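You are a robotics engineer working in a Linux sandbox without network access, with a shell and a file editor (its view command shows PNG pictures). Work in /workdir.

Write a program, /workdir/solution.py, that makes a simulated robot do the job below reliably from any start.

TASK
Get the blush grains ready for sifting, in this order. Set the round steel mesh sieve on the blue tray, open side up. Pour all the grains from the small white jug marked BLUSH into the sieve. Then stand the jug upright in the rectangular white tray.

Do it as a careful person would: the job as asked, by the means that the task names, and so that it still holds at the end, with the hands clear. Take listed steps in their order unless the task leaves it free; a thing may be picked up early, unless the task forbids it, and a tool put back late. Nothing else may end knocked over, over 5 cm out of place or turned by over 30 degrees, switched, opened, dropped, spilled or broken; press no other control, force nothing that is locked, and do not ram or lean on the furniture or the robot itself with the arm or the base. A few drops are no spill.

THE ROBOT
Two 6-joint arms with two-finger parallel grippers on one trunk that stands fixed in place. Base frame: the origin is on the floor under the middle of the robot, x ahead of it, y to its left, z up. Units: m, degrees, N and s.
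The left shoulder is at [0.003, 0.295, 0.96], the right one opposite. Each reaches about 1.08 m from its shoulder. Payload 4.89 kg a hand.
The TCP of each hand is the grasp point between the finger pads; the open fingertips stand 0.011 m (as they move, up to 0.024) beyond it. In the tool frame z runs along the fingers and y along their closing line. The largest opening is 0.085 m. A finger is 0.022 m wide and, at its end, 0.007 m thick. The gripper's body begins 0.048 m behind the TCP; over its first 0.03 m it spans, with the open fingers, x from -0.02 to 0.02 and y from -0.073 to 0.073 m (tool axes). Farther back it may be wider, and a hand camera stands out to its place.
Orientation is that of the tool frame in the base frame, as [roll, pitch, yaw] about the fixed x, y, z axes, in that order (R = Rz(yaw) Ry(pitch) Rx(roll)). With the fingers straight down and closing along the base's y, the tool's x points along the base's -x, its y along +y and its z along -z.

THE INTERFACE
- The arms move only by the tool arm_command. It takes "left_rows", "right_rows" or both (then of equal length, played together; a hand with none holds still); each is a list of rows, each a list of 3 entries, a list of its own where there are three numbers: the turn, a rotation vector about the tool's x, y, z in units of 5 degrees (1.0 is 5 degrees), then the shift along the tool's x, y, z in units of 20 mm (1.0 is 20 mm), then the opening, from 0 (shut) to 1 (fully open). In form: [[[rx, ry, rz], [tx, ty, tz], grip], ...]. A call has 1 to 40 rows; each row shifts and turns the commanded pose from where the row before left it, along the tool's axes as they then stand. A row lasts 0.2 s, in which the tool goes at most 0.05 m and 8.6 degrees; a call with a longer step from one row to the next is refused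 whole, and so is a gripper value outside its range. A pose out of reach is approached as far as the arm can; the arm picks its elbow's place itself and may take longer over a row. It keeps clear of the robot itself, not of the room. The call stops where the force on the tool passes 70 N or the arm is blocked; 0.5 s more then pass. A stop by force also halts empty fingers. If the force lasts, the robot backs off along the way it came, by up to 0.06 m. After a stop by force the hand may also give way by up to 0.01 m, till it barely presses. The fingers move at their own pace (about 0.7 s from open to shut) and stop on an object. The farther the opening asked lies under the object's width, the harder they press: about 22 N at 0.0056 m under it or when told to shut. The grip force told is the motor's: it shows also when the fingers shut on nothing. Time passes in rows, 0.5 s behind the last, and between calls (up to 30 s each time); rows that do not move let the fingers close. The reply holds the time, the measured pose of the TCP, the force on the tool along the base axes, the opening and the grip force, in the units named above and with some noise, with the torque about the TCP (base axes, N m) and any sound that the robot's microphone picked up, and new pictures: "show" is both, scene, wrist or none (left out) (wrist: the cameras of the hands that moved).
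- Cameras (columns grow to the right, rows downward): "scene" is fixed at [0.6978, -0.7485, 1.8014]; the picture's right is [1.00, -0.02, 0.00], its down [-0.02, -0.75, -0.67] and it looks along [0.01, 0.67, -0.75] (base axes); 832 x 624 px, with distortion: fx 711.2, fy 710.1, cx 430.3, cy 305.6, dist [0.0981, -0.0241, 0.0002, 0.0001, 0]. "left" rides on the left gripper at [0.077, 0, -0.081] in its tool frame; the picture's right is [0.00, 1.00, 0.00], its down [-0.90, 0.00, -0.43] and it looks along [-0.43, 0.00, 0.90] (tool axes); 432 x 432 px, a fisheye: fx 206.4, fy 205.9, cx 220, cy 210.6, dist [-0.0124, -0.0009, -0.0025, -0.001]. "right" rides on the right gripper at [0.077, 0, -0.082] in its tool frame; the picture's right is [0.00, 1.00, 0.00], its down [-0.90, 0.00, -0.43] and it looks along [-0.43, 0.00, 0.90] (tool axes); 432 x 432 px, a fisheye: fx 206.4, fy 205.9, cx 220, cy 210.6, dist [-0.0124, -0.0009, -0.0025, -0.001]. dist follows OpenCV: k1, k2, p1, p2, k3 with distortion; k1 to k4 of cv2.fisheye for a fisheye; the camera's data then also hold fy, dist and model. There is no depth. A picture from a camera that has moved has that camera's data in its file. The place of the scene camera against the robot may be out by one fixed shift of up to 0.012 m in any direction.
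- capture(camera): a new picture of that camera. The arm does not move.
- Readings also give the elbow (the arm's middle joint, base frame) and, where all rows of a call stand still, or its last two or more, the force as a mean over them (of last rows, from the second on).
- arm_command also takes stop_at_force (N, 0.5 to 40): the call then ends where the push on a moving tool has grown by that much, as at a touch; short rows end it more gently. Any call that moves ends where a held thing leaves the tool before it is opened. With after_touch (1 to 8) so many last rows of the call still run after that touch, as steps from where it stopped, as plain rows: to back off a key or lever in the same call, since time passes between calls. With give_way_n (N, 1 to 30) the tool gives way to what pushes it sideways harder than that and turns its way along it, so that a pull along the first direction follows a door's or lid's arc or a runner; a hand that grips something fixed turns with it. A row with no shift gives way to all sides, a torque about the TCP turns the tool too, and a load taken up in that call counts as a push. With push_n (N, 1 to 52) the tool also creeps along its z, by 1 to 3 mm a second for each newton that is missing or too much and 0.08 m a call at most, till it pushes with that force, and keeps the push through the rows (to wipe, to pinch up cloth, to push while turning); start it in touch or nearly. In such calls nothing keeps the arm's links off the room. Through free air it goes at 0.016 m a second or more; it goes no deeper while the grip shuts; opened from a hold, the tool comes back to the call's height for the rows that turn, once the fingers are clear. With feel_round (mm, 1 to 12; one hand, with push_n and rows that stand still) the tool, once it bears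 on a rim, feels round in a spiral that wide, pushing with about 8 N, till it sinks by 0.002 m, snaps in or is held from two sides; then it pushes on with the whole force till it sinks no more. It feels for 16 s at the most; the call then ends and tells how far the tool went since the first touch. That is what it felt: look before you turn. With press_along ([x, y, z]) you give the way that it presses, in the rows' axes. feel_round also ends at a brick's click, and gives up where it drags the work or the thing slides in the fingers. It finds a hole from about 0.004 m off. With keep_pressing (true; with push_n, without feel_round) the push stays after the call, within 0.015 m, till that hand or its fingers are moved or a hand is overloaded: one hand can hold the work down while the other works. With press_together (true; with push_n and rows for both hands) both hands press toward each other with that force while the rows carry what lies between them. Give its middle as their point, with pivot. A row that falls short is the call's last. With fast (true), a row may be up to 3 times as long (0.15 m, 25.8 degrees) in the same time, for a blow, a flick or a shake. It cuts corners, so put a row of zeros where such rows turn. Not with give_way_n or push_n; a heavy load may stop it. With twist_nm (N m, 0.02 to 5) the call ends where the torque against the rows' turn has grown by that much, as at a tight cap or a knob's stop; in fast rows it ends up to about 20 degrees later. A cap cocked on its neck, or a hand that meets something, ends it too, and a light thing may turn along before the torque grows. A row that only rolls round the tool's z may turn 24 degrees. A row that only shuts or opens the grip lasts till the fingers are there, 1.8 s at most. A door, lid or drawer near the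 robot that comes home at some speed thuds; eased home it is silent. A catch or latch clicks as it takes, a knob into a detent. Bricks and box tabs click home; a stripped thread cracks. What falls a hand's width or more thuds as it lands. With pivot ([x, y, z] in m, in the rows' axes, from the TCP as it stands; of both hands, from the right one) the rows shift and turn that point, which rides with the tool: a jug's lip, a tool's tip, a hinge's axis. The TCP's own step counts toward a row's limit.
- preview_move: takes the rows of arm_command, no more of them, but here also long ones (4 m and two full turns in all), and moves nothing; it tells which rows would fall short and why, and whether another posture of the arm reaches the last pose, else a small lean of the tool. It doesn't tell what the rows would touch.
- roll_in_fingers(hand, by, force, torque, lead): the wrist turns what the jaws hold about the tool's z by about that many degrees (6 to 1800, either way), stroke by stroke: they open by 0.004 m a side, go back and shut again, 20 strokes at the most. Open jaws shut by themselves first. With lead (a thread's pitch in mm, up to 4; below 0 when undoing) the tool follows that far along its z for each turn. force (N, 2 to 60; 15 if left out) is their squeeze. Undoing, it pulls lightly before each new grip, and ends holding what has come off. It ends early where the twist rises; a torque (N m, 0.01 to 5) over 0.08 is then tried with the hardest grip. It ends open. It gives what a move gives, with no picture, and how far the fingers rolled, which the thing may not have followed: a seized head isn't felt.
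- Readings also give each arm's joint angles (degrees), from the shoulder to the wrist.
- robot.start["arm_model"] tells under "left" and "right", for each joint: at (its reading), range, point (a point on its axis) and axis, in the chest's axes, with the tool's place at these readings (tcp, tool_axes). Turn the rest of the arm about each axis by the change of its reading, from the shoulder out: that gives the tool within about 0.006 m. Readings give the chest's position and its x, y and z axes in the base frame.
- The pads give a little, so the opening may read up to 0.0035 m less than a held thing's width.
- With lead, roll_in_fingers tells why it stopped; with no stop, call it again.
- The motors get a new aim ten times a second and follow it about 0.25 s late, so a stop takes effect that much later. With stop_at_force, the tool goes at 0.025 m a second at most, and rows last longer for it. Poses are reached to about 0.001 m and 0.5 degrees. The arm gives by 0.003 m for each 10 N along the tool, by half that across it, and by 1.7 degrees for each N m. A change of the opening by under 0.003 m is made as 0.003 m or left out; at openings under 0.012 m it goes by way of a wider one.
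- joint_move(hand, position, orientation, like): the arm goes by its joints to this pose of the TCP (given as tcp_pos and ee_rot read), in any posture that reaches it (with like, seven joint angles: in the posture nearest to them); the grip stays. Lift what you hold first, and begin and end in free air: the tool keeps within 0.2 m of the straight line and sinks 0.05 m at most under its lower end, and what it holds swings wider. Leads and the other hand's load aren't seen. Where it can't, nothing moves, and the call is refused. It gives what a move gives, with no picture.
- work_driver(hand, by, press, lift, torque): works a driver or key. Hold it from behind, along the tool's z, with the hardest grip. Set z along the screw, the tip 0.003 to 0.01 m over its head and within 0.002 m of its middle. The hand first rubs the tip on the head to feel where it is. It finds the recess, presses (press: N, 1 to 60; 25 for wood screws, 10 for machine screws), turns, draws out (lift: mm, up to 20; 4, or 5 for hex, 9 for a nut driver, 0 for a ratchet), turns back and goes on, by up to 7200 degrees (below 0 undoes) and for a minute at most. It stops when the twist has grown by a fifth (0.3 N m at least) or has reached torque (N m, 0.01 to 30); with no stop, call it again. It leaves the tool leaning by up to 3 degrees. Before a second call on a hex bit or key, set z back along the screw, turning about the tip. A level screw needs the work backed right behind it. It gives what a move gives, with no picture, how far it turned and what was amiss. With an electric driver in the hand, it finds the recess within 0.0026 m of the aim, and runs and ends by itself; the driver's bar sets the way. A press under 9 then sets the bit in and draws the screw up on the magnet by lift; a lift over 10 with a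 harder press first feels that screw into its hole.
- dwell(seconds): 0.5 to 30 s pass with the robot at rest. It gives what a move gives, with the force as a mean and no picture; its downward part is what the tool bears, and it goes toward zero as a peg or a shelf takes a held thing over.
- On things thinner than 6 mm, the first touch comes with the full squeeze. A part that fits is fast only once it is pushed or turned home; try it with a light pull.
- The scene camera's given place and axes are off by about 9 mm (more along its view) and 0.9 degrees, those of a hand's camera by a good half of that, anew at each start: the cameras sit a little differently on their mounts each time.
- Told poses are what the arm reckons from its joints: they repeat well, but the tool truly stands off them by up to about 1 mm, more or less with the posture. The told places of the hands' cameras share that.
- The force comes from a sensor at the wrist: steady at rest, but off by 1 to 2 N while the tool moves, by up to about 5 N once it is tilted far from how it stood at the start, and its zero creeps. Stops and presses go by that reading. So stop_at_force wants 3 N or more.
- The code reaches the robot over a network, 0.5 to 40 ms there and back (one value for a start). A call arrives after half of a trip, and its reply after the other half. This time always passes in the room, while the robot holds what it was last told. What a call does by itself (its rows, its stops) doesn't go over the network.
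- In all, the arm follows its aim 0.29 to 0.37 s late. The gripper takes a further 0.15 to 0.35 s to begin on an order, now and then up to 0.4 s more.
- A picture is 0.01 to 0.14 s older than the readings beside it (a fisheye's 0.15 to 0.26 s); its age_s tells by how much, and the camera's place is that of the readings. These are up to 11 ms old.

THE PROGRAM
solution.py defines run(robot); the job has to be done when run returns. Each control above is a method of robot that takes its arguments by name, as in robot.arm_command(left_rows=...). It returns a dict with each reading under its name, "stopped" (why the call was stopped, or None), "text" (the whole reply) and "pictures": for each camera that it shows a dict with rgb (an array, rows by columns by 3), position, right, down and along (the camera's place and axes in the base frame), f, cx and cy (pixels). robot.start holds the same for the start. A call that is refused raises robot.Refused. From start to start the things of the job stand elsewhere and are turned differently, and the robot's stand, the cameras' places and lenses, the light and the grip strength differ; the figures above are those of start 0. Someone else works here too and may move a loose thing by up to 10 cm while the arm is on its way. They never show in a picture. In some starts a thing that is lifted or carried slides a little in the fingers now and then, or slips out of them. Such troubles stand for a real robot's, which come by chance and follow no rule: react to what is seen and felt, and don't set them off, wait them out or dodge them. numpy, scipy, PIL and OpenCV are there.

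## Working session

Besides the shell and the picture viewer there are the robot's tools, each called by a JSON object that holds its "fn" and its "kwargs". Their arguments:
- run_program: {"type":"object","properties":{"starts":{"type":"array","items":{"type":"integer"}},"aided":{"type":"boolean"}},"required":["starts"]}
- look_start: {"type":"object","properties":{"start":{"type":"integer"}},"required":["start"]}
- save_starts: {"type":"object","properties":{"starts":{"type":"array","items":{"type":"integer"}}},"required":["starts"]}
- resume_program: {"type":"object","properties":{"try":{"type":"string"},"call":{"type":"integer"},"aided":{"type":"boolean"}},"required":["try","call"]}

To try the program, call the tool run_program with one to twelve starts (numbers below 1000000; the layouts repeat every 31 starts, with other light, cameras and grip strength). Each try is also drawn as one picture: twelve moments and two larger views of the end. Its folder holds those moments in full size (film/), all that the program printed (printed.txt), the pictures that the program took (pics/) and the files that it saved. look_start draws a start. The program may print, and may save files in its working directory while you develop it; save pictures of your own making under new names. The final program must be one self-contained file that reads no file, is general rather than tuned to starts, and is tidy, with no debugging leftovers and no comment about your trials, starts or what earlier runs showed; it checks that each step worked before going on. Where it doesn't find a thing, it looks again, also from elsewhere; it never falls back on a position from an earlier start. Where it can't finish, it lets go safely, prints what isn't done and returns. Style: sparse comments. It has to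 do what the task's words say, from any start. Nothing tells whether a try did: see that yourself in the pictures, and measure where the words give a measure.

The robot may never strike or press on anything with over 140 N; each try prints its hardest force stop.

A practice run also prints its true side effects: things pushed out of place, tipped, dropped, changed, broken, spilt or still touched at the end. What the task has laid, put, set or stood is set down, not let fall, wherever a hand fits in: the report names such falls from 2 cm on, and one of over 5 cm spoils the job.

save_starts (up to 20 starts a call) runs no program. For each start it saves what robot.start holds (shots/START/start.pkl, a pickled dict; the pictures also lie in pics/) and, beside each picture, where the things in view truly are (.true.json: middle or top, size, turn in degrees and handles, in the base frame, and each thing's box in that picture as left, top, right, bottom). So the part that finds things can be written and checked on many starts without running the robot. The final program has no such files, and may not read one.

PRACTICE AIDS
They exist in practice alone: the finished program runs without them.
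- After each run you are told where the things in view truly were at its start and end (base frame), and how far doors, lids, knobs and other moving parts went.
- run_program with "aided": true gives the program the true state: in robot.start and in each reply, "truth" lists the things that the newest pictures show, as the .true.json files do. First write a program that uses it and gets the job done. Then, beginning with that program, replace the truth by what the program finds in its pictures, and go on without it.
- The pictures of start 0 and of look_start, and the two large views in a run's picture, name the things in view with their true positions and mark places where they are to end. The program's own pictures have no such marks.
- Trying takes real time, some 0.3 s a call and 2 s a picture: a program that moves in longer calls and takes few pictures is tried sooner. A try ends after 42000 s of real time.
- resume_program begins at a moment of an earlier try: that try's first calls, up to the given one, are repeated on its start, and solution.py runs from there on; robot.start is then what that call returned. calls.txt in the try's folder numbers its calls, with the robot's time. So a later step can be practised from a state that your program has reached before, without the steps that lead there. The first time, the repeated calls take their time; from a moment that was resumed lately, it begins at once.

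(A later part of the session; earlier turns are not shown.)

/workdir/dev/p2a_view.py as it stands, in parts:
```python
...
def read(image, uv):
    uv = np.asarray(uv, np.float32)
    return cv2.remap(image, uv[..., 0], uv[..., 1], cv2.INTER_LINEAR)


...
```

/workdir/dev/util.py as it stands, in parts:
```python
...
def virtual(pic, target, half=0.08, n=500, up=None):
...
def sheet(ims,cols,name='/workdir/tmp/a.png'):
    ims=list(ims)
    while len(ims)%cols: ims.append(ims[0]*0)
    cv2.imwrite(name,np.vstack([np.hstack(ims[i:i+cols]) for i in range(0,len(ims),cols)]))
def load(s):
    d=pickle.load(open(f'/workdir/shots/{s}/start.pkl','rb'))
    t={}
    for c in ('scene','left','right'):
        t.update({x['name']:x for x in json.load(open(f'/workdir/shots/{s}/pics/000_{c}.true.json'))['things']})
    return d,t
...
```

```bash
cd /workdir && cat dev/p2a_view.py dev/util.py dev/vis.py dev/core0.py
```

```text
# ---------------------------------------------------------------- pictures

def read(image, uv):
    uv = np.asarray(uv, np.float32)
    return cv2.remap(image, uv[..., 0], uv[..., 1], cv2.INTER_LINEAR)


class View:
    """A hand camera's picture, with its edges and the part that the hand doesn't hide."""

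    def __init__(self, picture, tool, opening, mount=np.eye(4)):
        self.lens = [picture[k] for k in ("f", "fy", "cx", "cy", "dist")]
        axes = Rotation.from_matrix(np.array([picture[k] for k in ("right", "down", "along")]).T).as_matrix()
        self.camera = frame(axes, picture["position"]) @ mount
        self.eye, self.tool = self.camera[:3, 3], tool
        self.rgb = np.asarray(picture["rgb"], np.float32)
        tone = cv2.GaussianBlur(np.log(self.rgb + 30), (0, 0), 0.8)
        self.gx, self.gy = (cv2.Sobel(tone, cv2.CV_32F, *d, scale=1 / 8) for d in ((1, 0), (0, 1)))
        self.lit = np.zeros(tone.shape[:2], np.uint8)
        cv2.circle(self.lit, (round(picture["cx"]), round(picture["cy"])), round(picture["f"] * 1.015), 1, -1)
        self.lit[[0, 1, -2, -1]] = self.lit[:, [0, 1, -2, -1]] = 0
        self.open = self.lit.copy()
        for corners in hand_boxes(opening):
            self.hide(apply(tool, corners))

    def project(self, points):
        fx, fy, cx, cy, k = self.lens
        x, y, z = np.moveaxis((points - self.eye) @ self.camera[:3, :3], -1, 0)
        r = np.hypot(x, y) + 1e-12
        a = np.arctan2(r, z)
        a2 = np.minimum(a * a, 2.0)
        s = a * (1 + a2 * (k[0] + a2 * (k[1] + a2 * (k[2] + a2 * k[3])))) / r
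        return np.stack([fx * x * s + cx, fy * y * s + cy], -1)

    def shape(self, points, grow=0):
        """Mask of a convex body, given by points on it."""
        points = np.asarray(points)
        pairs = (points[:, None] + points[None]).reshape(-1, 3) / 2 if len(points) < 12 else points
        hull = cv2.convexHull(np.round(self.project(pairs)).astype(np.int32))
        mask = cv2.fillConvexPoly(np.zeros_like(self.lit), hull, 1)
        return cv2.dilate(mask, cv2.getStructuringElement(cv2.MORPH_ELLIPSE, (2 * grow + 1,) * 2))

    def hide(self, points):
        self.open &= 1 - self.shape(points, 3)

    def sees(self, points):
        return read(self.open, self.project(points)[None])[0] > 0

    def outline(self, model, pose):
        """A model's edge points that are in view: in space, in the picture, their normals and contrasts."""
        edges = model(apply(np.linalg.inv(pose), self.eye)[0])
        points = apply(pose, edges[:, :3])
        uv = self.project(points)
        along, out = (self.project(points + 1e-4 * edges[:, k:k + 3] @ pose[:3, :3].T) - uv for k in (3, 6))
        normal = along[:, ::-1] * [1, -1] / (np.linalg.norm(along, axis=1, keepdims=True) + 1e-12)
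        normal *= np.where((normal * out).sum(1) < 0, -1, 1)[:, None]
        keep = self.sees(points)
        return points[keep], uv[keep], normal[keep], edges[keep, 9]

    def nearest_edges(self, uv, normal, contrast, reach):
        """Offset (pixels) to the best edge along each normal, and how good that edge is (0 to 1)."""
        offsets = np.arange(-reach - 0.5, reach + 0.6, 0.5)
        at = uv[:, None] + offsets[:, None] * normal[:, None]
        gx, gy = read(self.gx, at), read(self.gy, at)
        nx, ny = normal.T[:, :, None, None]
        across, along = gx * nx + gy * ny, gx * ny - gy * nx
        power = (across ** 2).mean(2)
        strength = np.sqrt(power)
        quality = strength / (strength + 0.015) * (power / (power + (along ** 2).mean(2) + 1e-5)) ** 3
        quality *= np.where(across.sum(2) * contrast[:, None] < 0, 0.4, 1.0)
        a, b, c = strength[:, :-2], strength[:, 1:-1], strength[:, 2:]
        place = offsets[1:-1] + 0.25 * (c - a) / np.maximum(2 * b - a - c, 1e-9)
        quality = np.where((b >= a) & (b > c), quality[:, 1:-1], 0) * np.exp(-0.5 * (offsets[1:-1] / reach) ** 2)
        best = np.arange(len(uv)), quality.argmax(1)
        return np.where(quality[best] > 0, place[best], 0), quality[best]


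def hand_boxes(opening):
    half = opening / 2
    ahead = 0.0135 * np.sqrt(max(1 - (half / 0.0425) ** 2.6, 0))
    boxes = [itertools.product((-0.021, 0.021), (-0.036, 0.036), (-0.085, -0.047))]
    for s in (-1, 1):
        boxes.append(itertools.product((-0.011, 0.011), (s * half, s * (half + 0.012)), (ahead - 0.03, ahead + 0.011)))
        boxes.append([(x, s * y, z) for x in (-0.02, 0.02) for y, z in (
            (half + 0.001, ahead - 0.027), (half + 0.03, ahead - 0.028), (0.5 * half + 0.06, -0.075), (0.006, -0.075))])
    return [np.array(list(box)) for box in boxes]


def fit(views, model, pose, spread, reaches=(8, 5, 3, 2, 2)):
    """Pulls a model's edges onto those in the pictures. `spread` says how far the pose may shift along
    and turn about its own axes (m, degrees). Gives the pose and the mean quality of its edges."""
    scale = np.r_[spread[:3], np.radians(spread[3:])]
    start, change = pose, np.zeros(6)
    for reach in reaches:
        rows, offsets, weights = [], [], []
        for view in views:
            points, uv, normal, contrast = view.outline(model, pose)
            if len(points) < 8:
                continue
            offset, quality = view.nearest_edges(uv, normal, contrast, reach)
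            slope = np.stack([((view.project(points + 1e-4 * e) - uv) * normal).sum(1) / 1e-4 for e in np.eye(3)], 1)
            rows.append(np.c_[slope @ start[:3, :3], np.cross(points - pose[:3, 3], slope) @ start[:3, :3]] * scale)
            offsets.append(offset)
            weights.append(quality ** 2)
        if not rows:
            return pose, 0.0
        A, b, trust = np.vstack(rows), np.concatenate(offsets), np.concatenate(weights) / 2
        step = np.zeros(6)
        for width in (1.0, 0.6, 0.35, 0.25):
            w = trust / (1 + ((b - A @ step) / max(width * reach, 0.6)) ** 2) ** 2
            step = np.linalg.solve((A.T * w) @ A + np.eye(6), (A.T * w) @ b - change)
        change = change + step
        pose = start @ frame(Rotation.from_rotvec(change[3:] * scale[3:]).as_matrix(), change[:3] * scale[:3])
    return pose, match(views, model, pose)


def match(views, model, pose):
    total = count = 0
    for view in views:
        _, uv, normal, contrast = view.outline(model, pose)
        if len(uv):
            total += view.nearest_edges(uv, normal, contrast, 1.5)[1].sum()
            count += len(uv)
    return total / max(count, 40)


def edge(points, along, out, contrast=0):
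    """Edge points with their direction, their outer side, and +1 or -1 if that side is brighter or darker."""
    return np.c_[np.hstack(np.broadcast_arrays(points, along, out)), np.full(len(points), contrast)]
import sys, pickle, json
sys.path.insert(0,'/workdir/dev')
from core0 import *
def virtual(pic, target, half=0.08, n=500, up=None):
    target=np.asarray(target,float)
    a=target-pic['position']; d=np.linalg.norm(a); a/=d
    r=np.cross(pic['down'],a); r/=np.linalg.norm(r); dn=np.cross(a,r)
    f=n/2/(half/d)
    u,v=np.meshgrid(np.arange(n)-n/2,np.arange(n)-n/2)
    P=pic['position']+a+u[...,None]/f*r+v[...,None]/f*dn
    uv=project(pic,P).astype(np.float32)
    im=cv2.remap(np.ascontiguousarray(pic['rgb'][:,:,::-1]),uv[...,0],uv[...,1],cv2.INTER_CUBIC)
    cam=dict(position=pic['position'],right=r,down=dn,along=a,f=f,fy=f,cx=n/2,cy=n/2,dist=np.zeros(5),model='radial')
    return im,cam
def draw(im,cam,P,col=(0,0,255),r=1):
    for p in project(cam,P).reshape(-1,2):
        if abs(p).max()<5000: cv2.circle(im,(int(round(p[0]*4)),int(round(p[1]*4))),r*3,col,-1,cv2.LINE_AA,2)
def sheet(ims,cols,name='/workdir/tmp/a.png'):
    ims=list(ims)
    while len(ims)%cols: ims.append(ims[0]*0)
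    cv2.imwrite(name,np.vstack([np.hstack(ims[i:i+cols]) for i in range(0,len(ims),cols)]))
def load(s):
    d=pickle.load(open(f'/workdir/shots/{s}/start.pkl','rb'))
    t={}
    for c in ('scene','left','right'):
        t.update({x['name']:x for x in json.load(open(f'/workdir/shots/{s}/pics/000_{c}.true.json'))['things']})
    return d,t
def rays(pic,uv):
    uv=np.asarray(uv,float).reshape(-1,1,2)
    K=np.array([[pic['f'],0,pic['cx']],[0,pic['fy'],pic['cy']],[0,0,1]])
    if pic['model']=='fisheye': xy=cv2.fisheye.undistortPoints(uv,K,np.asarray(pic['dist'],float))
    else: xy=cv2.undistortPoints(uv,K,np.asarray(pic['dist'],float))
    xy=xy.reshape(-1,2)
    d=xy[:,:1]*pic['right']+xy[:,1:]*pic['down']+pic['along']
    return d/np.linalg.norm(d,axis=1,keepdims=True)
import sys,time,pickle,json,glob,os; sys.path.insert(0,'/workdir/dev')
from util import load, sheet, virtual, draw, tcp, rays
for f in ('p1_base','p2a_view','p2b_models','p2c_eyes','p3_plan'):
    if os.path.exists(f'/workdir/dev/{f}.py'): exec(compile(open(f'/workdir/dev/{f}.py').read(),f,'exec'))
def aspic(v):
    fx,fy,cx,cy,k=v.lens
    return dict(position=v.eye,right=v.camera[:3,0],down=v.camera[:3,1],along=v.camera[:3,2],f=fx,fy=fy,cx=cx,cy=cy,dist=k,model='fisheye',rgb=v.rgb.astype(np.uint8))
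import numpy as np
import cv2
from scipy import ndimage, optimize
from scipy.spatial.transform import Rotation

UP = np.array([0.0, 0.0, 1.0])


def rot(axis, degrees):
    axis = np.asarray(axis, float)
    return Rotation.from_rotvec(axis / np.linalg.norm(axis) * np.radians(degrees)).as_matrix()


def frame(R, p):
    T = np.eye(4)
    T[:3, :3], T[:3, 3] = R, p
    return T


def moved(T, shift):
    return frame(T[:3, :3], T[:3, 3] + shift)


def heading(degrees):
    return np.array([np.cos(np.radians(degrees)), np.sin(np.radians(degrees)), 0.0])


def wrap(degrees):
    return (degrees + 180.0) % 360.0 - 180.0


def tool_axes(azimuth, tilt=0.0, flipped=False):
    """Fingers down, leaning `tilt` toward `azimuth`; the camera trails unless flipped."""
    R = rot(UP, azimuth) @ rot([0, 1, 0], -tilt) @ np.diag([-1.0, 1.0, -1.0])
    return R @ np.diag([-1.0, -1.0, 1.0]) if flipped else R


def between(A, B, step=0.03, turn=6.0):
    spin = Rotation.from_matrix(A[:3, :3].T @ B[:3, :3]).as_rotvec()
    shift = B[:3, 3] - A[:3, 3]
    n = max(1, int(np.ceil(max(np.linalg.norm(shift) / step, np.degrees(np.linalg.norm(spin)) / turn))))
    return [frame(A[:3, :3] @ Rotation.from_rotvec(spin * k / n).as_matrix(), A[:3, 3] + shift * k / n)
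            for k in range(1, n + 1)]


def project(pic, points):
    d = np.asarray(points, float) - pic["position"]
    x, y, z = d @ pic["right"], d @ pic["down"], d @ pic["along"]
    k = pic["dist"]
    if pic["model"] == "fisheye":
        r = np.hypot(x, y) + 1e-12
        a = np.arctan2(r, z)
        a2 = np.minimum(a * a, 2.0)
        s = a * (1 + a2 * (k[0] + a2 * (k[1] + a2 * (k[2] + a2 * k[3])))) / r
        u, v = x * s, y * s
    else:
        z = np.maximum(z, 1e-3)
        x, y = x / z, y / z
        r2 = np.minimum(x * x + y * y, 1.5)
        s = 1 + r2 * (k[0] + r2 * (k[1] + r2 * k[4]))
        u = x * s + 2 * k[2] * x * y + k[3] * (r2 + 2 * x * x)
        v = y * s + 2 * k[3] * x * y + k[2] * (r2 + 2 * y * y)
    return np.stack([pic["f"] * u + pic["cx"], pic["fy"] * v + pic["cy"]], -1)


def tcp(reading, side):
    return frame(Rotation.from_euler("xyz", reading[side + "_ee_rot"], degrees=True).as_matrix(), reading[side + "_tcp_pos"])


def rows_for(start, path, grip):
    rows = []
    for T in path:
        D = np.linalg.inv(start) @ T
        rows.append([(Rotation.from_matrix(D[:3, :3]).as_rotvec(degrees=True) / 5).tolist(), (D[:3, 3] / 0.02).tolist(), grip])
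        start = T
    return rows
```

```bash
cd /workdir && cat dev/p3_plan.py dev/p4_body.py
```

```text
# ---------------------------------------------------------------- planning

def ring_of_balls(radius, z, count, size):
    return np.c_[radius * heading(np.arange(count) * 360.0 / count) + z * UP, np.full(count, size)]


JUG_BALLS = np.vstack([ring_of_balls(0.024, z, 8, 0.007) for z in (0.007, 0.04, 0.073)]
                      + [[[0.034, 0, 0.076, 0.005], [-0.069, 0, 0.021, 0.008], [-0.05, 0, 0.021, 0.008]]])
SIEVE_BALLS = np.vstack([ring_of_balls(0.092, 0.008, 24, 0.008), ring_of_balls(0.05, 0.008, 8, 0.008)])


def hand_balls(opening):
    half = opening * 0.085 / 2
    finger = np.array([[0, half + 0.003, 0.019 - 0.3 * half, 0.011], [0, half + 0.005, -0.012, 0.013],
                       [0, 0.6 * half + 0.028, -0.035, 0.019], [0, 0.2 * half + 0.045, -0.062, 0.021]])
    body = [[0, 0, -0.07, 0.028], [0, 0, -0.11, 0.044], [0, 0, -0.15, 0.043], [0, 0, -0.195, 0.044],
            [0, 0, -0.24, 0.05], [0, 0, -0.265, 0.046], [-0.047, 0.008, -0.092, 0.021], [-0.047, -0.008, -0.092, 0.021],
            [-0.047, 0, -0.115, 0.024], [0.085, 0, -0.093, 0.024], [0.055, 0, -0.115, 0.015]]
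    return np.vstack([finger, finger * [1, -1, 1, 1], body])


def outline_distance(xy, pose, half, corner):
    """Signed distance from a rounded rectangle; with half == corner it is a circle."""
    d = np.abs((xy - pose[:2, 3]) @ pose[:2, :2]) - (np.asarray(half) - corner)
    return np.linalg.norm(np.maximum(d, 0), axis=-1) + np.minimum(d.max(-1), 0) - corner


def footprint(name, pose, xy):
    if name == "sieve":
        return outline_distance(xy, pose, (SIEVE_RADIUS,) * 2, SIEVE_RADIUS)
    if name == "jug":
        return np.minimum(outline_distance(xy, pose, (JUG_RADIUS,) * 2, JUG_RADIUS),
                          outline_distance(xy + 0.0195 * pose[:2, 0], pose, (0.0575, 0.007), 0.007))
    return outline_distance(xy, pose, np.array(TRAYS[name][:2]) / 2, TRAY_CORNER)


class Room:
    """The bench, the things of the job, and whatever part of the bench has not been seen to be bare."""

    def __init__(self, bench, things, clutter):
        self.bench, self.things, self.clutter = bench, things, clutter

    def without(self, *names):
        return Room(self.bench, {k: v for k, v in self.things.items() if k not in names}, self.clutter)

    def gap(self, points):
        xy, z = points[..., :2], points[..., 2]

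        def prism(distance, top):
            above = z - top
            return np.hypot(np.maximum(distance, 0), np.maximum(above, 0)) + np.minimum(np.maximum(distance, above), 0)

        x, y = xy[..., 0], xy[..., 1]
        gaps = [z - self.bench + 0.02, prism(self.clutter(xy), self.bench + CLUTTER_HEIGHT),
                # the back of the bench: a wall, a shelf overhead and tall apparatus at both ends
                1.19 - x, np.maximum(0.9 - x, self.bench + 0.5 - z), np.maximum(0.8 - x, 0.58 - np.abs(y))]
        for name, pose in self.things.items():
            d, foot = footprint(name, pose, xy), pose[2, 3]
            if name == "jug":
                gaps.append(prism(d, foot + JUG_HEIGHT))
            elif name == "sieve":
                gaps += [prism(np.abs(d), foot + SIEVE_HEIGHT), prism(d, foot + 0.005)]
            else:
                gaps.append(prism(np.abs(d + 0.007) - 0.007, foot + TRAYS[name][2]))
        return np.min(gaps, 0)


class Planner:
    def __init__(self, kinematics):
        self.kin = kinematics

    def reaches(self, path):
        q, spare, _ = self.kin.solve(path)
        inside = (q > self.kin.limits[:, 0]).all() and (q < self.kin.limits[:, 1]).all()
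        return inside and spare.min() > 0.003 and np.abs(np.diff(q, axis=0)).max(initial=0) < 40

    def clearance(self, path, room, opening=0.15, load=None):
        """Least gap between the room and the arm with its load (balls in the tool frame); -1 if out of reach."""
        if not self.reaches(path):
            return -1.0
        elbow, end, w1, w2 = np.moveaxis(self.kin.solve(path)[2], 1, 0)
        links = [elbow + (end - elbow) * s for s in (0.2, 0.4, 0.55, 0.7, 0.85, 1.0)]
        links += [end + (w1 - end) * s for s in (-0.15, 0.35, 0.7, 1.0)] + [w1 + (w2 - w1) * s for s in (-0.2, 0.5)]
        balls = hand_balls(opening) if load is None else np.vstack([hand_balls(opening), load])
        return min((room.gap(np.stack(links, 1)) - 0.05).min(), (room.gap(apply(path, balls[:, :3])) - balls[:, 3]).min())

    def travel(self, A, B, room, opening):
        """A free path for the empty hand."""
        ready = frame(tool_axes(0), self.kin.shoulder + [0.45, 0, 0.22])
        high = room.bench + 0.2
        raised = [moved(T, max(high - T[2, 3], 0.03) * UP) for T in (A, B)]
        for stops in ([A, B], [A, raised[0], B], [A, raised[1], B], [A, *raised, B], [A, ready, B],
                      [A, backed(A, 0.08), ready, B], [A, raised[0], ready, raised[1], B]):
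            q, spare, _ = self.kin.solve(np.array(stops))
            if spare.min() < 0:
                continue
            path = self.kin.poses(np.vstack([q[:1]] + [np.linspace(a, b, 25)[1:] for a, b in zip(q, q[1:])]))
            ends = min(self.clearance(path[i:i + 1], room, opening) for i in (0, len(path) - 1))
            if self.clearance(path, room, opening) > max(min(0.02, ends - 0.003), -0.02):
                return path
        return None

    def swing(self, A, B, hold, balls, room, pivot=np.zeros(3), tilt_from=0.0, tilt_to=1.0):
        """A free tool path that takes a held thing from A to B, turning it about the vertical."""
        s = np.linspace(0, 1, 41)
        w = np.clip((s - tilt_from) / (tilt_to - tilt_from), 0, 1)
        short = wrap(bearing(B[:3, 1]) - bearing(A[:3, 1]))
        rest = Rotation.from_matrix(A[:3, :3].T @ rot(UP, -short) @ B[:3, :3]).as_rotvec()
        a, b = apply(A, pivot)[0], apply(B, pivot)[0]
        straight = a + s[:, None] * (b - a)
        straight[:, 2] = a[2] + w * (b[2] - a[2])
        inward = (self.kin.shoulder - straight) * [1, 1, 0]
        inward *= (np.sin(np.pi * s) / np.linalg.norm(inward, axis=1))[:, None]
        load = carried(hold, balls)
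        for turn in (short, short - np.copysign(360, short)):
            R = rot(UP, s * turn) @ A[:3, :3] @ Rotation.from_rotvec(w[:, None] * rest).as_matrix()
            for bow in (0.0, 0.05, 0.1, 0.17, 0.25):
                path = frame(R, straight + bow * inward - R @ pivot) @ hold
                if self.clearance(path, room, load=load) > 0.006:
                    return path
        return None

    def transfer(self, A, B, hold, balls, room, heights):
        """Lift from A, swing, and come to hover over B, at the lowest of the heights that is free."""
        for height in heights:
            up, over = (moved(T, (height - T[2, 3]) * UP) for T in (A, B))
            lift, lower = line(A, up) @ hold, line(over, B) @ hold
            if min(self.clearance(leg, room) for leg in (lift, lower)) > 0.003:
                path = self.swing(up, over, hold, balls, room)
                if path is not None:
                    return np.vstack([lift, path[1:]])
        return None

    def tipping(self, spot, azimuth, angles, hold):
        """Tool poses that keep the lip over the spot, as low as the tipped jug allows."""
        R = rot(UP, azimuth) @ rot([0, 1, 0], angles)
        sag = np.maximum(JUG_HEIGHT * np.cos(np.radians(angles)), 0.0)
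        return frame(R, spot + sag[:, None] * UP - R @ LIP) @ hold

    def pours(self, start, hold, room):
        """Yields (path to the sieve, tipping angles, tipping path), the gentlest first."""
        sieve = room.things["sieve"][:3, 3]
        toward = (self.kin.shoulder - sieve) * [1, 1, 0]
        toward /= np.linalg.norm(toward)
        jug, load, options = start @ np.linalg.inv(hold), carried(hold, JUG_BALLS), []
        for azimuth, first, (short, rise) in itertools.product(
                range(0, 360, 10), (10, 30, 45, 60), ((0.0, 0.015), (0.025, 0.015), (0.0, 0.03), (0.03, 0.03))):
            turn = abs(wrap(azimuth - bearing(jug[:3, 0])))
            options.append((first / 15 + short / 0.02 + rise / 0.008 + turn / 90, azimuth, first, short, rise))
        for _, azimuth, first, short, rise in sorted(options):
            spot = sieve + short * toward + (SIEVE_HEIGHT + rise) * UP - 0.012 * heading(azimuth)
            angles = np.append(np.arange(first, POUR_ANGLE, 4.0), POUR_ANGLE)
            tip = self.tipping(spot, azimuth, angles, hold)
            if self.clearance(tip, room, load=load) < 0.009:
                continue
            path = self.swing(jug, tip[0] @ np.linalg.inv(hold), hold, JUG_BALLS, room, LIP, tilt_from=0.5)
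            if path is not None:
                yield path, angles, tip

    def stands(self, hold, room):
        """Poses of the jug in the white tray that the arm can reach, the roomiest first."""
        tray, load, found = room.things["white"], carried(hold, JUG_BALLS), []
        away = bearing(tray[:3, 3] - self.kin.shoulder)
        for turn, short in itertools.product(range(-60, 61, 5), (0.0, 0.01, 0.02, 0.03, 0.04)):
            foot = tray[:3, 3] + TRAY_FLOOR * UP + 0.0195 * heading(away + turn) - short * heading(away)
            jug = upright(*foot, away + turn)
            down = line(moved(jug, 0.05 * UP), jug, n=3) @ hold
            if not self.reaches(down):
                continue
            gap = min(self.clearance(down, room, 0.35, load), self.clearance(retreat(down[-1]), room, 0.35))
            if gap > 0.004:
                spare = self.kin.solve(down)[1].min()
                found.append((min(gap, 0.015) + min(spare, 0.02) / 2 - short / 8 - abs(turn) * 1e-5, jug))
        return [jug for _, jug in sorted(found, key=lambda f: -f[0])]

    def to_tray(self, start, hold, room, stands):
        """A path to just over one of the stands, and that stand."""
        jug = start @ np.linalg.inv(hold)
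        for stand in stands[:12]:
            over = moved(stand, 0.05 * UP)
            for short, height in itertools.product((0.0, 0.03, 0.06), (0.125, 0.14)):
                high = moved(stand, (room.bench + height - stand[2, 3]) * UP - short * stand[:3, 0])
                down = line(high, over) @ hold
                if self.clearance(down, room, load=carried(hold, JUG_BALLS)) > 0.004:
                    path = self.swing(jug, high, hold, JUG_BALLS, room, LIP, tilt_to=0.5)
                    if path is not None:
                        return np.vstack([path, down[1:]]), stand
        return None

    def can_take(self, grasp, room, margin=0.008):
        return self.clearance(retreat(grasp), room, 0.45) > margin

    def jug_grasp(self, jug, room, full):
        """A hold on the handle, camera over the mouth, with which the rest of the job can be done."""
        for tilt, skew in itertools.product((40, 35, 45, 30, 50), (0, 8, -8, 14, -14)):
            hold = frame(tool_axes(0, tilt, True), HANDLE_GRIP)
            grasp = jug @ frame(tool_axes(skew, tilt, True), HANDLE_GRIP)
            lifted = moved(grasp, LIFT * UP)
            if not (self.can_take(grasp, room) and self.clearance(line(grasp, lifted), room) > 0.008):
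                continue
            stands = self.stands(hold, room)
            if not stands:
                continue
            ends = (tip[0] for _, _, tip in itertools.islice(self.pours(lifted, hold, room), 3)) if full else [lifted]
            if any(self.to_tray(end, hold, room, stands) for end in ends):
                return grasp
        return None

    def sieve_grasps(self, sieve, target, room):
        """Yields (effort, grasp) for pinches of the wall with which the sieve gets to the target."""
        toward = bearing(self.kin.shoulder - sieve[:3, 3])
        for around, tilt, ahead in itertools.product(range(-180, 180, 15), (0, 15, -15), (False, True)):
            spot = sieve[:3, 3] + (SIEVE_RADIUS - 0.0005) * heading(toward + around) + (SIEVE_HEIGHT - 0.011) * UP
            grasp = frame(tool_axes(toward + around + 90, tilt, ahead), spot)
            if not self.can_take(grasp, room):
                continue
            over = moved(grasp, target - sieve[:3, 3] + 0.03 * UP)
            path = line(grasp, moved(grasp, (over[2, 3] - grasp[2, 3]) * UP), over)
            if self.clearance(path, room) > 0.008:
                q, spare, _ = self.kin.solve(path)
                yield abs(around) / 90 + abs(tilt) / 10 + np.abs(q[:, 5]).max() / 200 + max(0.06 - spare.min(), 0) * 30, grasp


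def carried(hold, balls):
    return np.c_[apply(np.linalg.inv(hold), balls[:, :3]), balls[:, 3]]


def retreat(grasp):
    return line(grasp, backed(grasp, APPROACH), n=4)


# ---------------------------------------------------------------- motion

class Body:
    """Moves the arms along paths of tool poses and keeps the newest readings."""

    def __init__(self, robot):
        self.robot, self.state = robot, robot.start
        self.kin = {side: Kinematics(robot.start, side) for side in SIDES}
        self.grip = {side: 1.0 for side in SIDES}

    def pose(self, side):
        R = Rotation.from_euler("xyz", self.state[side + "_ee_rot"], degrees=True).as_matrix()
        return frame(R, self.state[side + "_tcp_pos"])

    def opening(self, side):
        return self.state[side + "_opening"]

    def command(self, side, rows, **options):
        try:
            self.state = self.robot.arm_command(**{side + "_rows": rows}, **options)
        except self.robot.Refused as refusal:
            raise Trouble(f"a move was refused: {refusal}")
        return self.state["stopped"]

    def set_grip(self, side, grip):
        self.grip[side] = float(grip)
        self.command(side, [[[0, 0, 0], [0, 0, 0], self.grip[side]]] * 2)

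    def wait(self, seconds):
        self.state = self.robot.dwell(seconds=seconds)

    def follow(self, side, path, step=0.035, turn=6.0, touch=None):
        """Plays a path with gentle starts and stops. With `touch` (N), tells whether a touch ended it."""
        path = np.vstack([self.pose(side)[None], path])
        legs = np.linalg.inv(path[:-1]) @ path[1:]
        cost = np.max([np.linalg.norm(legs[:, :3, 3], axis=1) / step,
                       np.degrees(Rotation.from_matrix(legs[:, :3, :3]).magnitude()) / turn,
                       np.abs(np.diff(self.kin[side].solve(path)[0], axis=0)).max(1) / 9.0], 0)
        clock = np.append(0, np.cumsum(cost + 1e-6))
        calls = int(np.ceil(clock[-1] / 36))
        share = clock[-1] / calls
        count = int(np.ceil(share)) + 2
        speed = np.minimum(np.minimum(np.arange(count) + 1, count - np.arange(count)), 3.0)
        while speed.max() * share / speed.sum() > 1.2:
            speed = np.insert(speed, len(speed) // 2, speed.max())
        for k in range(calls):
            marks = sample(path, np.interp(share * (k + np.cumsum(speed) / speed.sum()), clock, np.arange(len(path))))
            steps = np.linalg.inv(np.vstack([self.pose(side)[None], marks[:-1]])) @ marks
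            turns = Rotation.from_matrix(steps[:, :3, :3]).as_rotvec(degrees=True) / 5
            rows = [[r.tolist(), (t / 0.02).tolist(), self.grip[side]] for r, t in zip(turns, steps[:, :3, 3])]
            stopped = self.command(side, rows, **({"stop_at_force": touch} if touch else {}))
            if stopped and touch:
                return True
            if stopped:
                raise Trouble(f"the {side} arm stopped: {stopped}")
            distance, angle = apart(self.pose(side), marks[-1])
            if distance > 0.01 or angle > 4:
                raise Trouble(f"the {side} arm fell short by {distance:.3f} m and {angle:.0f} degrees")
        return False

    def go(self, side, pose, **options):
        return self.follow(side, line(self.pose(side), pose), **options)
```

```bash
cd /workdir && cat dev/explore3.py dev/test_plan.py
```

```text
import pickle
_f=open("trace.txt","w")
def note(*a): print(*a,file=_f,flush=True)
def run(robot):
    B = Body(robot); P = {s: Planner(B.kin[s]) for s in SIDES}
    log = []; T = {}; th = {}
    def take(truth):
        for t in truth: T[t["name"]] = t
        def U(n): return upright(*T[n]["centre"][:2], T[n]["foot_top_z"][0], T[n]["yaw"])
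        j = U("blush jug")
        th.update(sieve=U("test sieve"), blue=U("catch tray"), white=U("tray"), jug=moved(j, 0.0195 * j[:3, 0]))
    take(robot.start["truth"])
    def clutter(xy):
        d = outline_distance(xy, upright(0.965, 0.5, 0, 0), (0.15, 0.1), 0.01)
        if "beaker" in T: d = np.minimum(d, np.linalg.norm(xy - T["beaker"]["centre"][:2], axis=-1) - 0.04)
        return d
    room = Room(0.88, th, clutter)
    def shot(side, tag, name=None):
        c = robot.capture(camera=side); take(c["truth"])
        log.append(dict(tag=tag, side=side, state={k: v for k, v in B.state.items() if k not in ("pictures", "text")}, pic=c["pictures"][side], truth=dict(T)))
        if name:
            t = T[name]; s = side if side != "scene" else "left"
            note(tag, t["centre"], t["yaw"], "tilt", t["tilt"], "tcp", B.state[s + "_tcp_pos"], "F", B.state[s + "_force"], B.state[s + "_ft_torque"], "open", B.opening(s), B.state[s + "_gripper_force"], "t", B.state["t"])
    def travel(side, goal):
        B.follow(side, P[side].travel(B.pose(side), goal, room, B.grip[side]))
    def park(side):
        travel(side, frame(tool_axes(0), B.kin[side].shoulder + B.kin[side].mirror * [0.33, -0.1, 0.25]))
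    try:
        for s in SIDES:
            travel(s, frame(tool_axes(0), [0.7, 0.25 if s == "left" else -0.22, 1.2])); shot(s, "survey")
        shot("scene", "survey")
        side = "right"; park("left")
        while True:
            was = th["sieve"]; tg = th["blue"][:3, 3] + 0.05 * UP
            G = min(P[side].sieve_grasps(was, tg, room.without("sieve")), key=lambda g: g[0])[1]
            B.grip[side] = 0.45
            travel(side, backed(G, APPROACH)); shot(side, "sieve pre", "test sieve")
            if apart(was, th["sieve"])[0] < 0.003: break
        note("touch", B.go(side, G, touch=6)); B.wait(1.0); shot(side, "sieve at", "test sieve")
        B.set_grip(side, 0.0); hold = np.linalg.inv(th["sieve"]) @ G
        B.go(side, moved(G, 0.08 * UP), step=0.015); B.wait(1.0); shot(side, "sieve lifted", "test sieve")
        B.go(side, moved(G, tg - was[:3, 3] + 0.03 * UP), step=0.025); shot(side, "sieve over", "test sieve")
        tg = th["blue"][:3, 3] + 0.05 * UP
        B.go(side, moved(B.pose(side), (tg - T["test sieve"]["centre"]) * [1, 1, 0]))
        note("touch", B.go(side, moved(B.pose(side), -0.038 * UP), step=0.004, touch=6), B.state["stopped"]); B.wait(1.0); shot(side, "sieve set", "test sieve")
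        B.set_grip(side, 0.35); B.go(side, backed(B.pose(side), APPROACH)); shot(side, "sieve after", "test sieve")
        B.grip[side] = 1.0; park(side); side = "left"
        while True:
            was = th["jug"]
            G = P[side].jug_grasp(was, room.without("jug"), True)
            B.grip[side] = 0.45
            travel(side, backed(G, APPROACH)); shot(side, "jug pre", "blush jug")
            if apart(was, th["jug"])[0] < 0.003: break
        note("touch", B.go(side, G, touch=6)); B.wait(1.0); shot(side, "jug at", "blush jug")
        B.set_grip(side, 0.0); shot(side, "jug shut", "blush jug"); hold = np.linalg.inv(th["jug"]) @ G
        B.go(side, moved(G, LIFT * UP), step=0.015); B.wait(1.0); shot(side, "jug lifted", "blush jug")
        free = room.without("jug")
        path, angles, tip = next(P[side].pours(B.pose(side), hold, free))
        B.follow(side, path, 0.02, 4); shot(side, f"pour {angles[0]}", "blush jug")
        k0 = 0
        for a in (98, 114, 120, 125):
            k = int(np.argmin(abs(angles - a)))
            B.follow(side, tip[k0 + 1:k + 1], 0.01, 2); k0 = k; B.wait(1.0); shot(side, f"pour {angles[k]}", "blush jug")
        shot("scene", "poured")
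        B.follow(side, tip[::-1], 0.02, 4); shot(side, "pour back", "blush jug")
        path, stand = P[side].to_tray(B.pose(side), hold, free, P[side].stands(hold, free))
        B.follow(side, path, 0.025, 5); shot(side, "jug over", "blush jug")
        note("touch", B.go(side, moved(stand @ hold, -0.01 * UP), step=0.004, touch=4), B.state["stopped"]); B.wait(1.0); shot(side, "jug set", "blush jug")
        B.set_grip(side, 0.35); B.go(side, backed(B.pose(side), APPROACH)); shot(side, "jug after", "blush jug")
        B.grip[side] = 1.0
        travel(side, frame(tool_axes(-20), th["sieve"][:3, 3] + [-0.02, 0.05, 0.17])); shot(side, "final")
    except Exception as e:
        print(repr(e)[:150], "after", log[-1]["tag"]); note(repr(e))
        B.wait(2.0); shot(side, "lost", "test sieve" if "sieve" in log[-1]["tag"] else "blush jug"); shot("scene", "lost")
        try:
            B.grip[side] = 1.0
            B.go(side, moved(B.pose(side), 0.08 * UP)); shot(side, "lost up")
        except Exception: pass
    pickle.dump(log, open("log.pkl", "wb"))
import sys,time; sys.path.insert(0,'/workdir/dev')
from util import load
exec(open('/workdir/dev/p1_base.py').read()); exec(open('/workdir/dev/p3_plan.py').read())
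def things_of(t):
    def P(n,z=0.88): return upright(*t[n]['centre'][:2],z,t[n]['yaw'])
    j=P('blush jug'); j=moved(j,0.0195*j[:3,0])
    return dict(sieve=P('test sieve'),blue=P('catch tray'),white=P('tray'),jug=j)
def fake(t):
    def f(xy):
        d=outline_distance(xy,upright(0.965,0.5,0,0),(0.15,0.1),0.01)
        if 'beaker' in t: d=np.minimum(d,np.linalg.norm(xy-t['beaker']['centre'][:2],axis=-1)-0.04)
        return d
    return f
if __name__=='__main__':
  for s in list(range(31))+[32,35,36,38]:
    d,t=load(s); th=things_of(t); t0=time.time()
    P={a:Planner(Kinematics(d,a)) for a in SIDES}
    room=Room(0.88,th,fake(t))
    tg=th['blue'][:3,3]+0.05*UP
    g=sorted([(e,a) for a in SIDES for e,_ in P[a].sieve_grasps(th['sieve'],tg,room.without('sieve'))])
    th['sieve']=upright(*tg,0); room=room.without('jug'); t1=time.time()
    G=P['left'].jug_grasp(th['jug'],room,True)
    msg='NONE'
    if G is not None:
        hold=np.linalg.inv(th['jug'])@G
        tilt=np.degrees(np.arccos(-G[2,2])); hold=frame(tool_axes(0,tilt,True),HANDLE_GRIP)
        path,ang,tip=next(P['left'].pours(moved(G,LIFT*UP),hold,room))
        J=tip[-1]@np.linalg.inv(hold); lip=apply(J,LIP)[0]-tg
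        st=P['left'].stands(hold,room); r=P['left'].to_tray(tip[0],hold,room,st)
        msg=f"tilt {tilt:.0f} skew {wrap(bearing(G[:3,2])-bearing(th['jug'][:3,0])):.0f} first {ang[0]} az {bearing(J[:3,1])-90:.0f} lip {lip.round(3)} q5 {P['left'].kin.solve(tip)[0][-1,4]:.0f} stands {len(st)}"
        if r: msg+=f" off {(r[1][:2,3]-0.0195*r[1][:2,0]-th['white'][:2,3]).round(3)} spare {P['left'].kin.solve(r[0])[1].min():.3f}"
    print(s,len(g),g[0][1],round(g[0][0],2),msg,f'{t1-t0:.1f} {time.time()-t1:.1f}s',flush=True)
```

```bash
cd /workdir && cat > /tmp/show.py <<'E'
exec(open('/workdir/dev/vis.py').read())
log=pickle.load(open(sys.argv[1],'rb'))
print([(i,l['tag'],l['side']) for i,l in enumerate(log)])
ims=[cv2.resize(np.ascontiguousarray(l['pic']['rgb'][:,:,::-1]),(432,432)) for l in log if l['side']!='scene']
sheet(ims[:20],5)
print(log[0]['pic'].keys()); print(json.dumps(log[0]['truth'])[:3000])
E
python3 /tmp/show.py runs/007_start3/log.pkl; python3 -c "
import numpy as np; print(np.load('/workdir/tmp/seg0.npy'))"
```

```text
[(0, 'survey', 'left'), (1, 'survey', 'right'), (2, 'survey', 'scene'), (3, 'sieve pre', 'right'), (4, 'sieve at', 'right'), (5, 'sieve lifted', 'right'), (6, 'sieve over', 'right'), (7, 'sieve set', 'right'), (8, 'sieve after', 'right'), (9, 'jug pre', 'left'), (10, 'jug at', 'left'), (11, 'jug shut', 'left'), (12, 'jug lifted', 'left'), (13, 'pour 45.0', 'left'), (14, 'pour 97.0', 'left'), (15, 'pour 113.0', 'left'), (16, 'pour 121.0', 'left'), (17, 'pour 125.0', 'left'), (18, 'poured', 'scene'), (19, 'pour back', 'left'), (20, 'jug over', 'left'), (21, 'jug set', 'left'), (22, 'jug after', 'left'), (23, 'final', 'left')]
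dict_keys(['position', 'right', 'down', 'along', 'f', 'cx', 'cy', 'fy', 'dist', 'model', 'age_s', 'rgb'])
{"test sieve": {"name": "test sieve", "centre": [0.743, -0.399, 0.905], "size": [0.2, 0.2, 0.05], "yaw": -88.0, "tilt": 0, "foot_top_z": [0.88, 0.93]}, "catch tray": {"name": "catch tray", "centre": [0.605, -0.127, 0.905], "size": [0.22, 0.17, 0.05], "yaw": -156.0, "tilt": 0, "foot_top_z": [0.88, 0.93]}, "blush jug": {"name": "blush jug", "centre": [0.83, 0.263, 0.92], "size": [0.115, 0.06, 0.08], "yaw": 21.0, "tilt": 0, "foot_top_z": [0.88, 0.96], "handles": [[0.783, 0.245, 0.924]]}, "tray": {"name": "tray", "centre": [1.024, -0.059, 0.9], "size": [0.2, 0.16, 0.04], "yaw": 106.0, "tilt": 0, "foot_top_z": [0.88, 0.92]}, "beaker": {"name": "beaker", "centre": [0.728, 0.42, 0.925], "size": [0.072, 0.072, 0.09], "yaw": -172.0, "tilt": 0, "foot_top_z": [0.88, 0.97]}, "stirrer plate stir dial": {"name": "stirrer plate stir dial", "centre": [0.824, 0.405, 0.93], "handles": [[0.825, 0.405, 0.929]], "moves": "turns", "axis": [0.99, 0.0, -0.15], "pivot": [0.834, 0.405, 0.928], "now": 0.0, "shut_open": [0.0, 180.0]}, "stirrer plate heat dial": {"name": "stirrer plate heat dial", "centre": [0.824, 0.495, 0.93], "handles": [[0.825, 0.495, 0.929]], "moves": "turns", "axis": [-0.99, 0.0, 0.15], "pivot": [0.834, 0.495, 0.928], "now": 270.0, "shut_open": [270.0, 0.0]}, "stirrer plate": {"name": "stirrer plate", "centre": [0.965, 0.45, 0.93], "size": [0.2, 0.271, 0.1], "yaw": -90.0, "tilt": 0, "foot_top_z": [0.88, 0.98]}}
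[[ 0.011       0.04250708  0.00854739  0.011       0.04171781 -0.02117666
   0.          1.          0.        ]
 [-0.011       0.04151773  0.00794046 -0.011       0.04210585 -0.01819044
   0.         -1.          0.        ]
 [ 0.008       0.03894184  0.01023476 -0.005       0.03986644  0.01211963
   0.          0.          1.        ]
 [ 0.011       0.04717982 -0.00148325  0.011       0.04668943 -0.0206344
   0.         -1.          0.        ]
 [ 0.017       0.02685228 -0.0441296   0.017       0.01939424 -0.05429353
   0.         -1.          0.        ]
 [ 0.0195      0.03507788 -0.05396283  0.0195      0.02601221 -0.06416897
   0.          1.          0.        ]
 [ 0.005       0.06002985 -0.02513823  0.005       0.06601423 -0.02755782
   0.          0.          1.        ]
 [-0.012       0.00762933 -0.03198398 -0.012       0.01641882 -0.03196555
   0.          0.          1.        ]
 [-0.003       0.05301062 -0.0432992  -0.003       0.05226909 -0.06073615
   0.         -1.          0.        ]]
```

View /workdir/tmp/a.png

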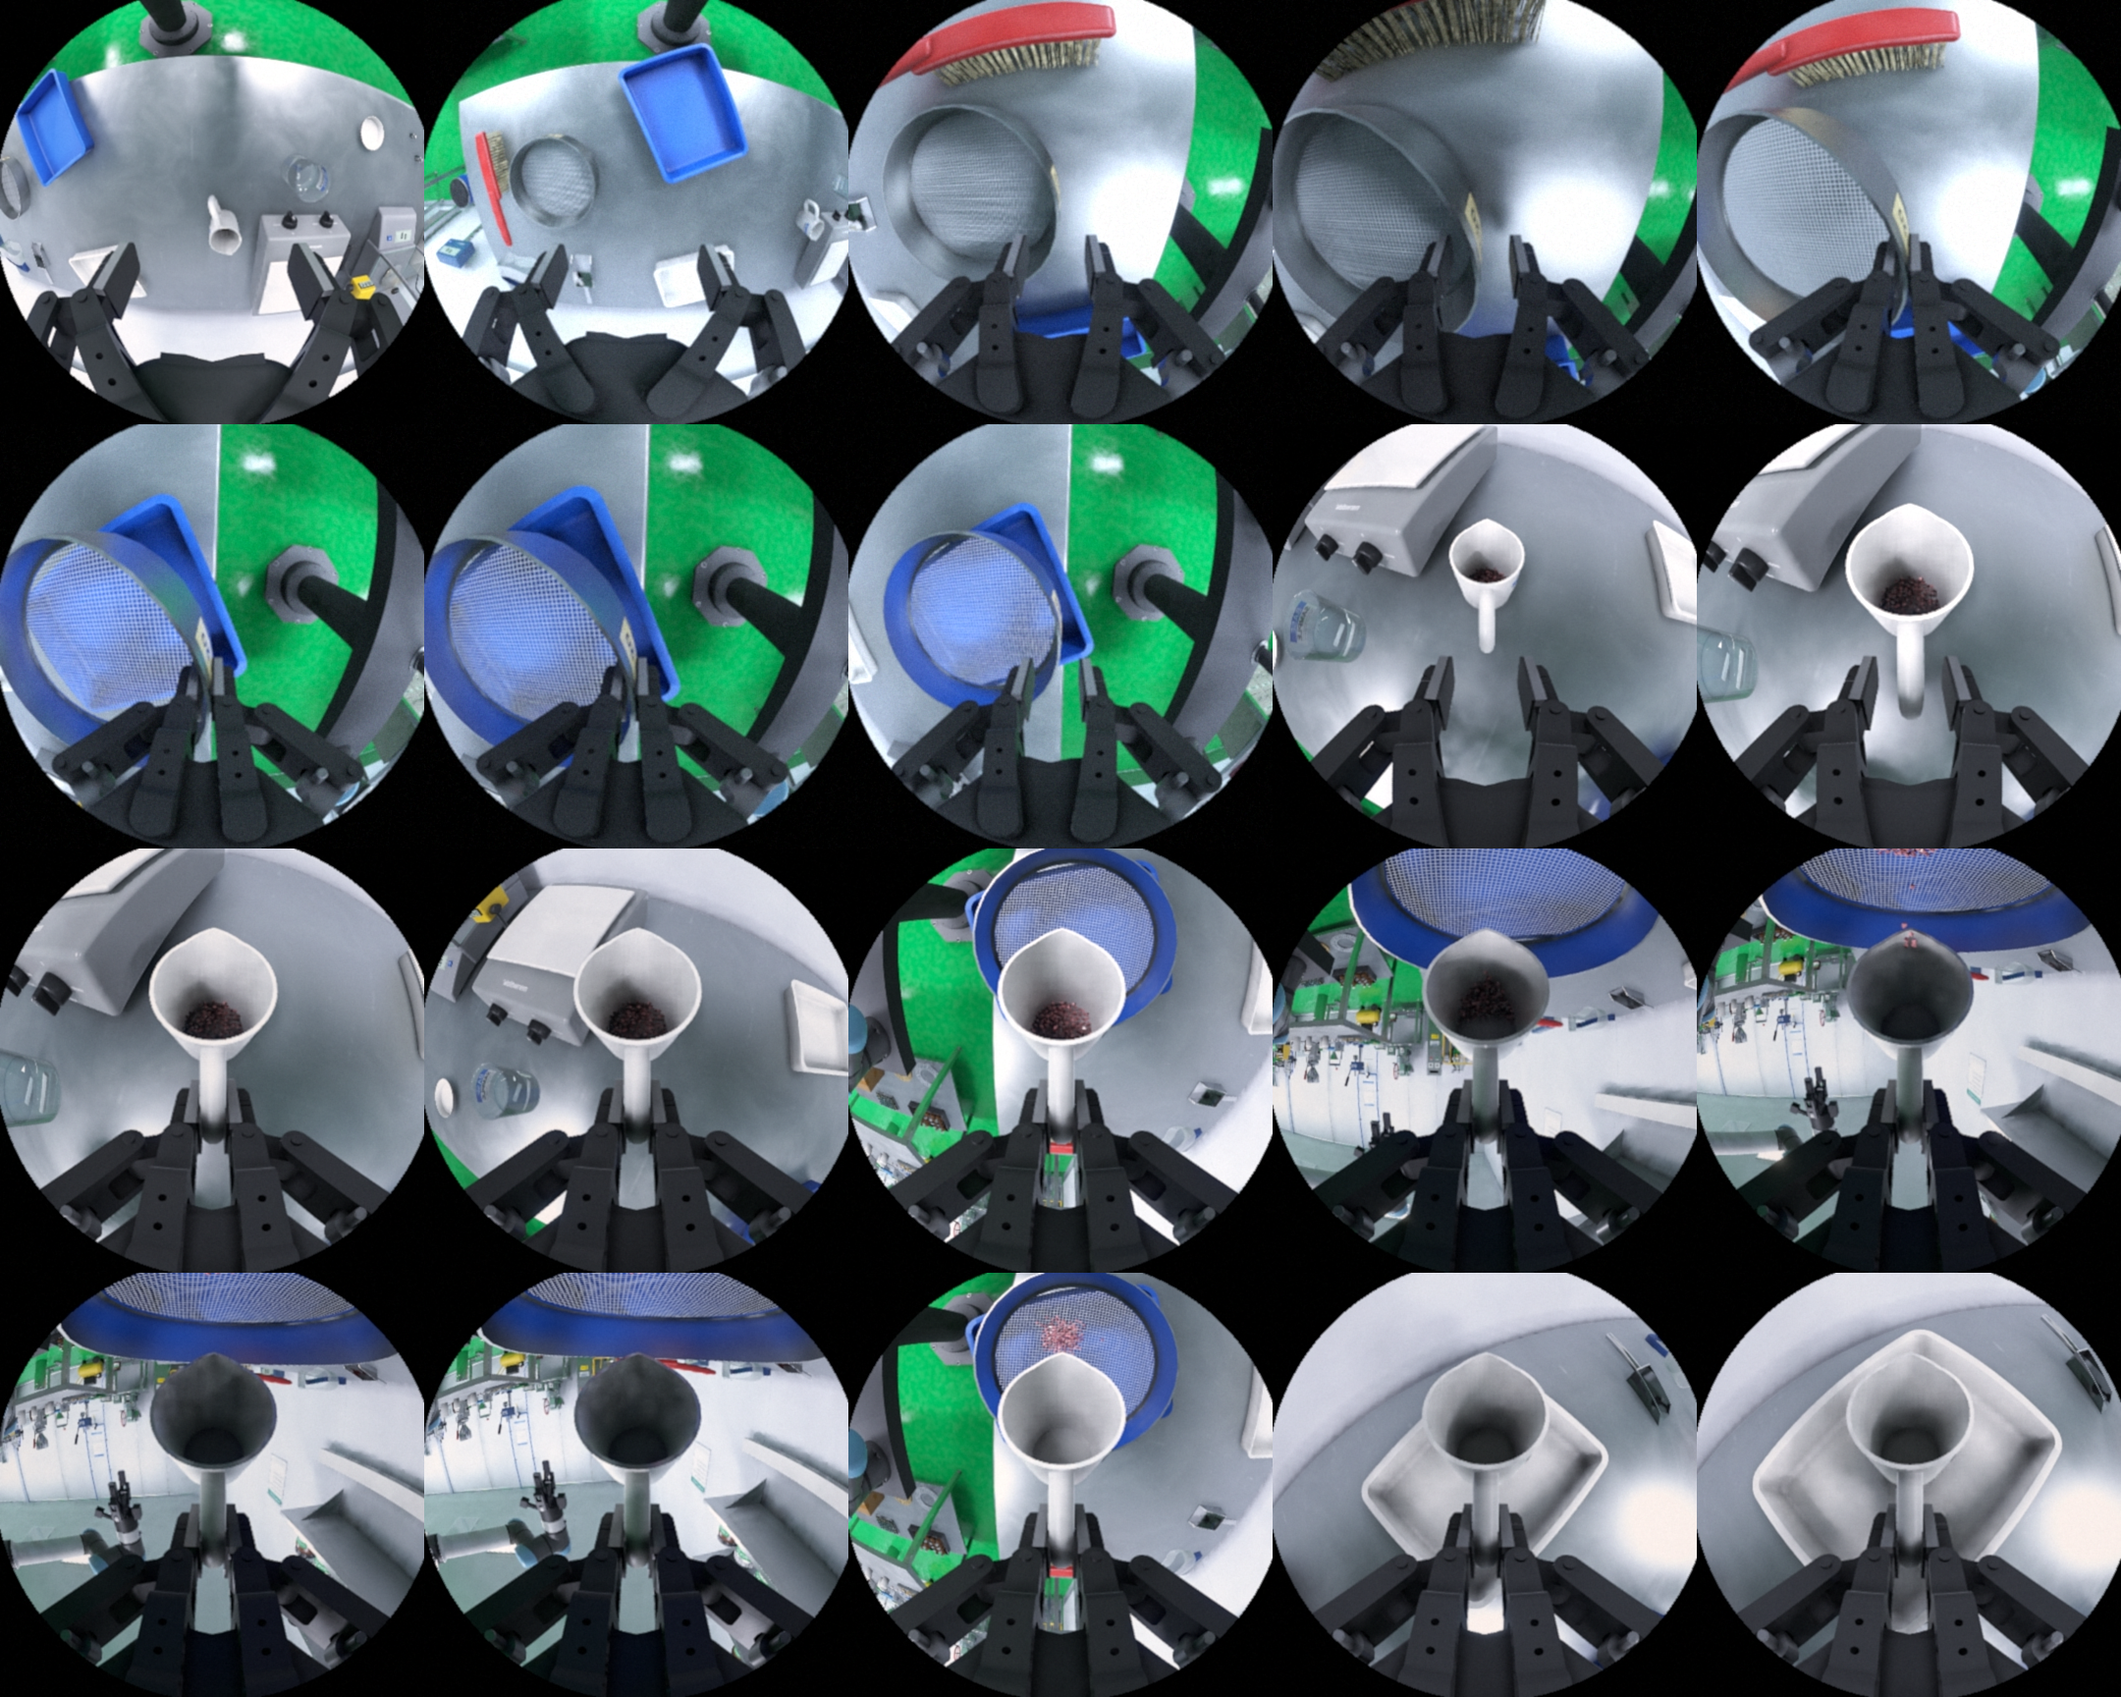

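```bash
cd /workdir && cat > /tmp/z.py <<'E'
exec(open('/workdir/dev/vis.py').read())
ims=[]
for r in ('007_start3','007_start9','007_start13'):
    log=pickle.load(open(f'runs/{r}/log.pkl','rb'))
    g=lambda tag,side:[l for l in log if l['tag']==tag and l['side']==side][-1]
    for l,n,h in ((g('survey','right'),'catch tray',.15),(g('survey','right'),'test sieve',.13),(g('jug after','left'),'tray',.14),(g('final','left'),'test sieve',.15)):
        ims.append(virtual(l['pic'],l['truth'][n]['centre'],h,480)[0])
sheet(ims,4)
E
python3 /tmp/z.py
```

```text
(no output)
```

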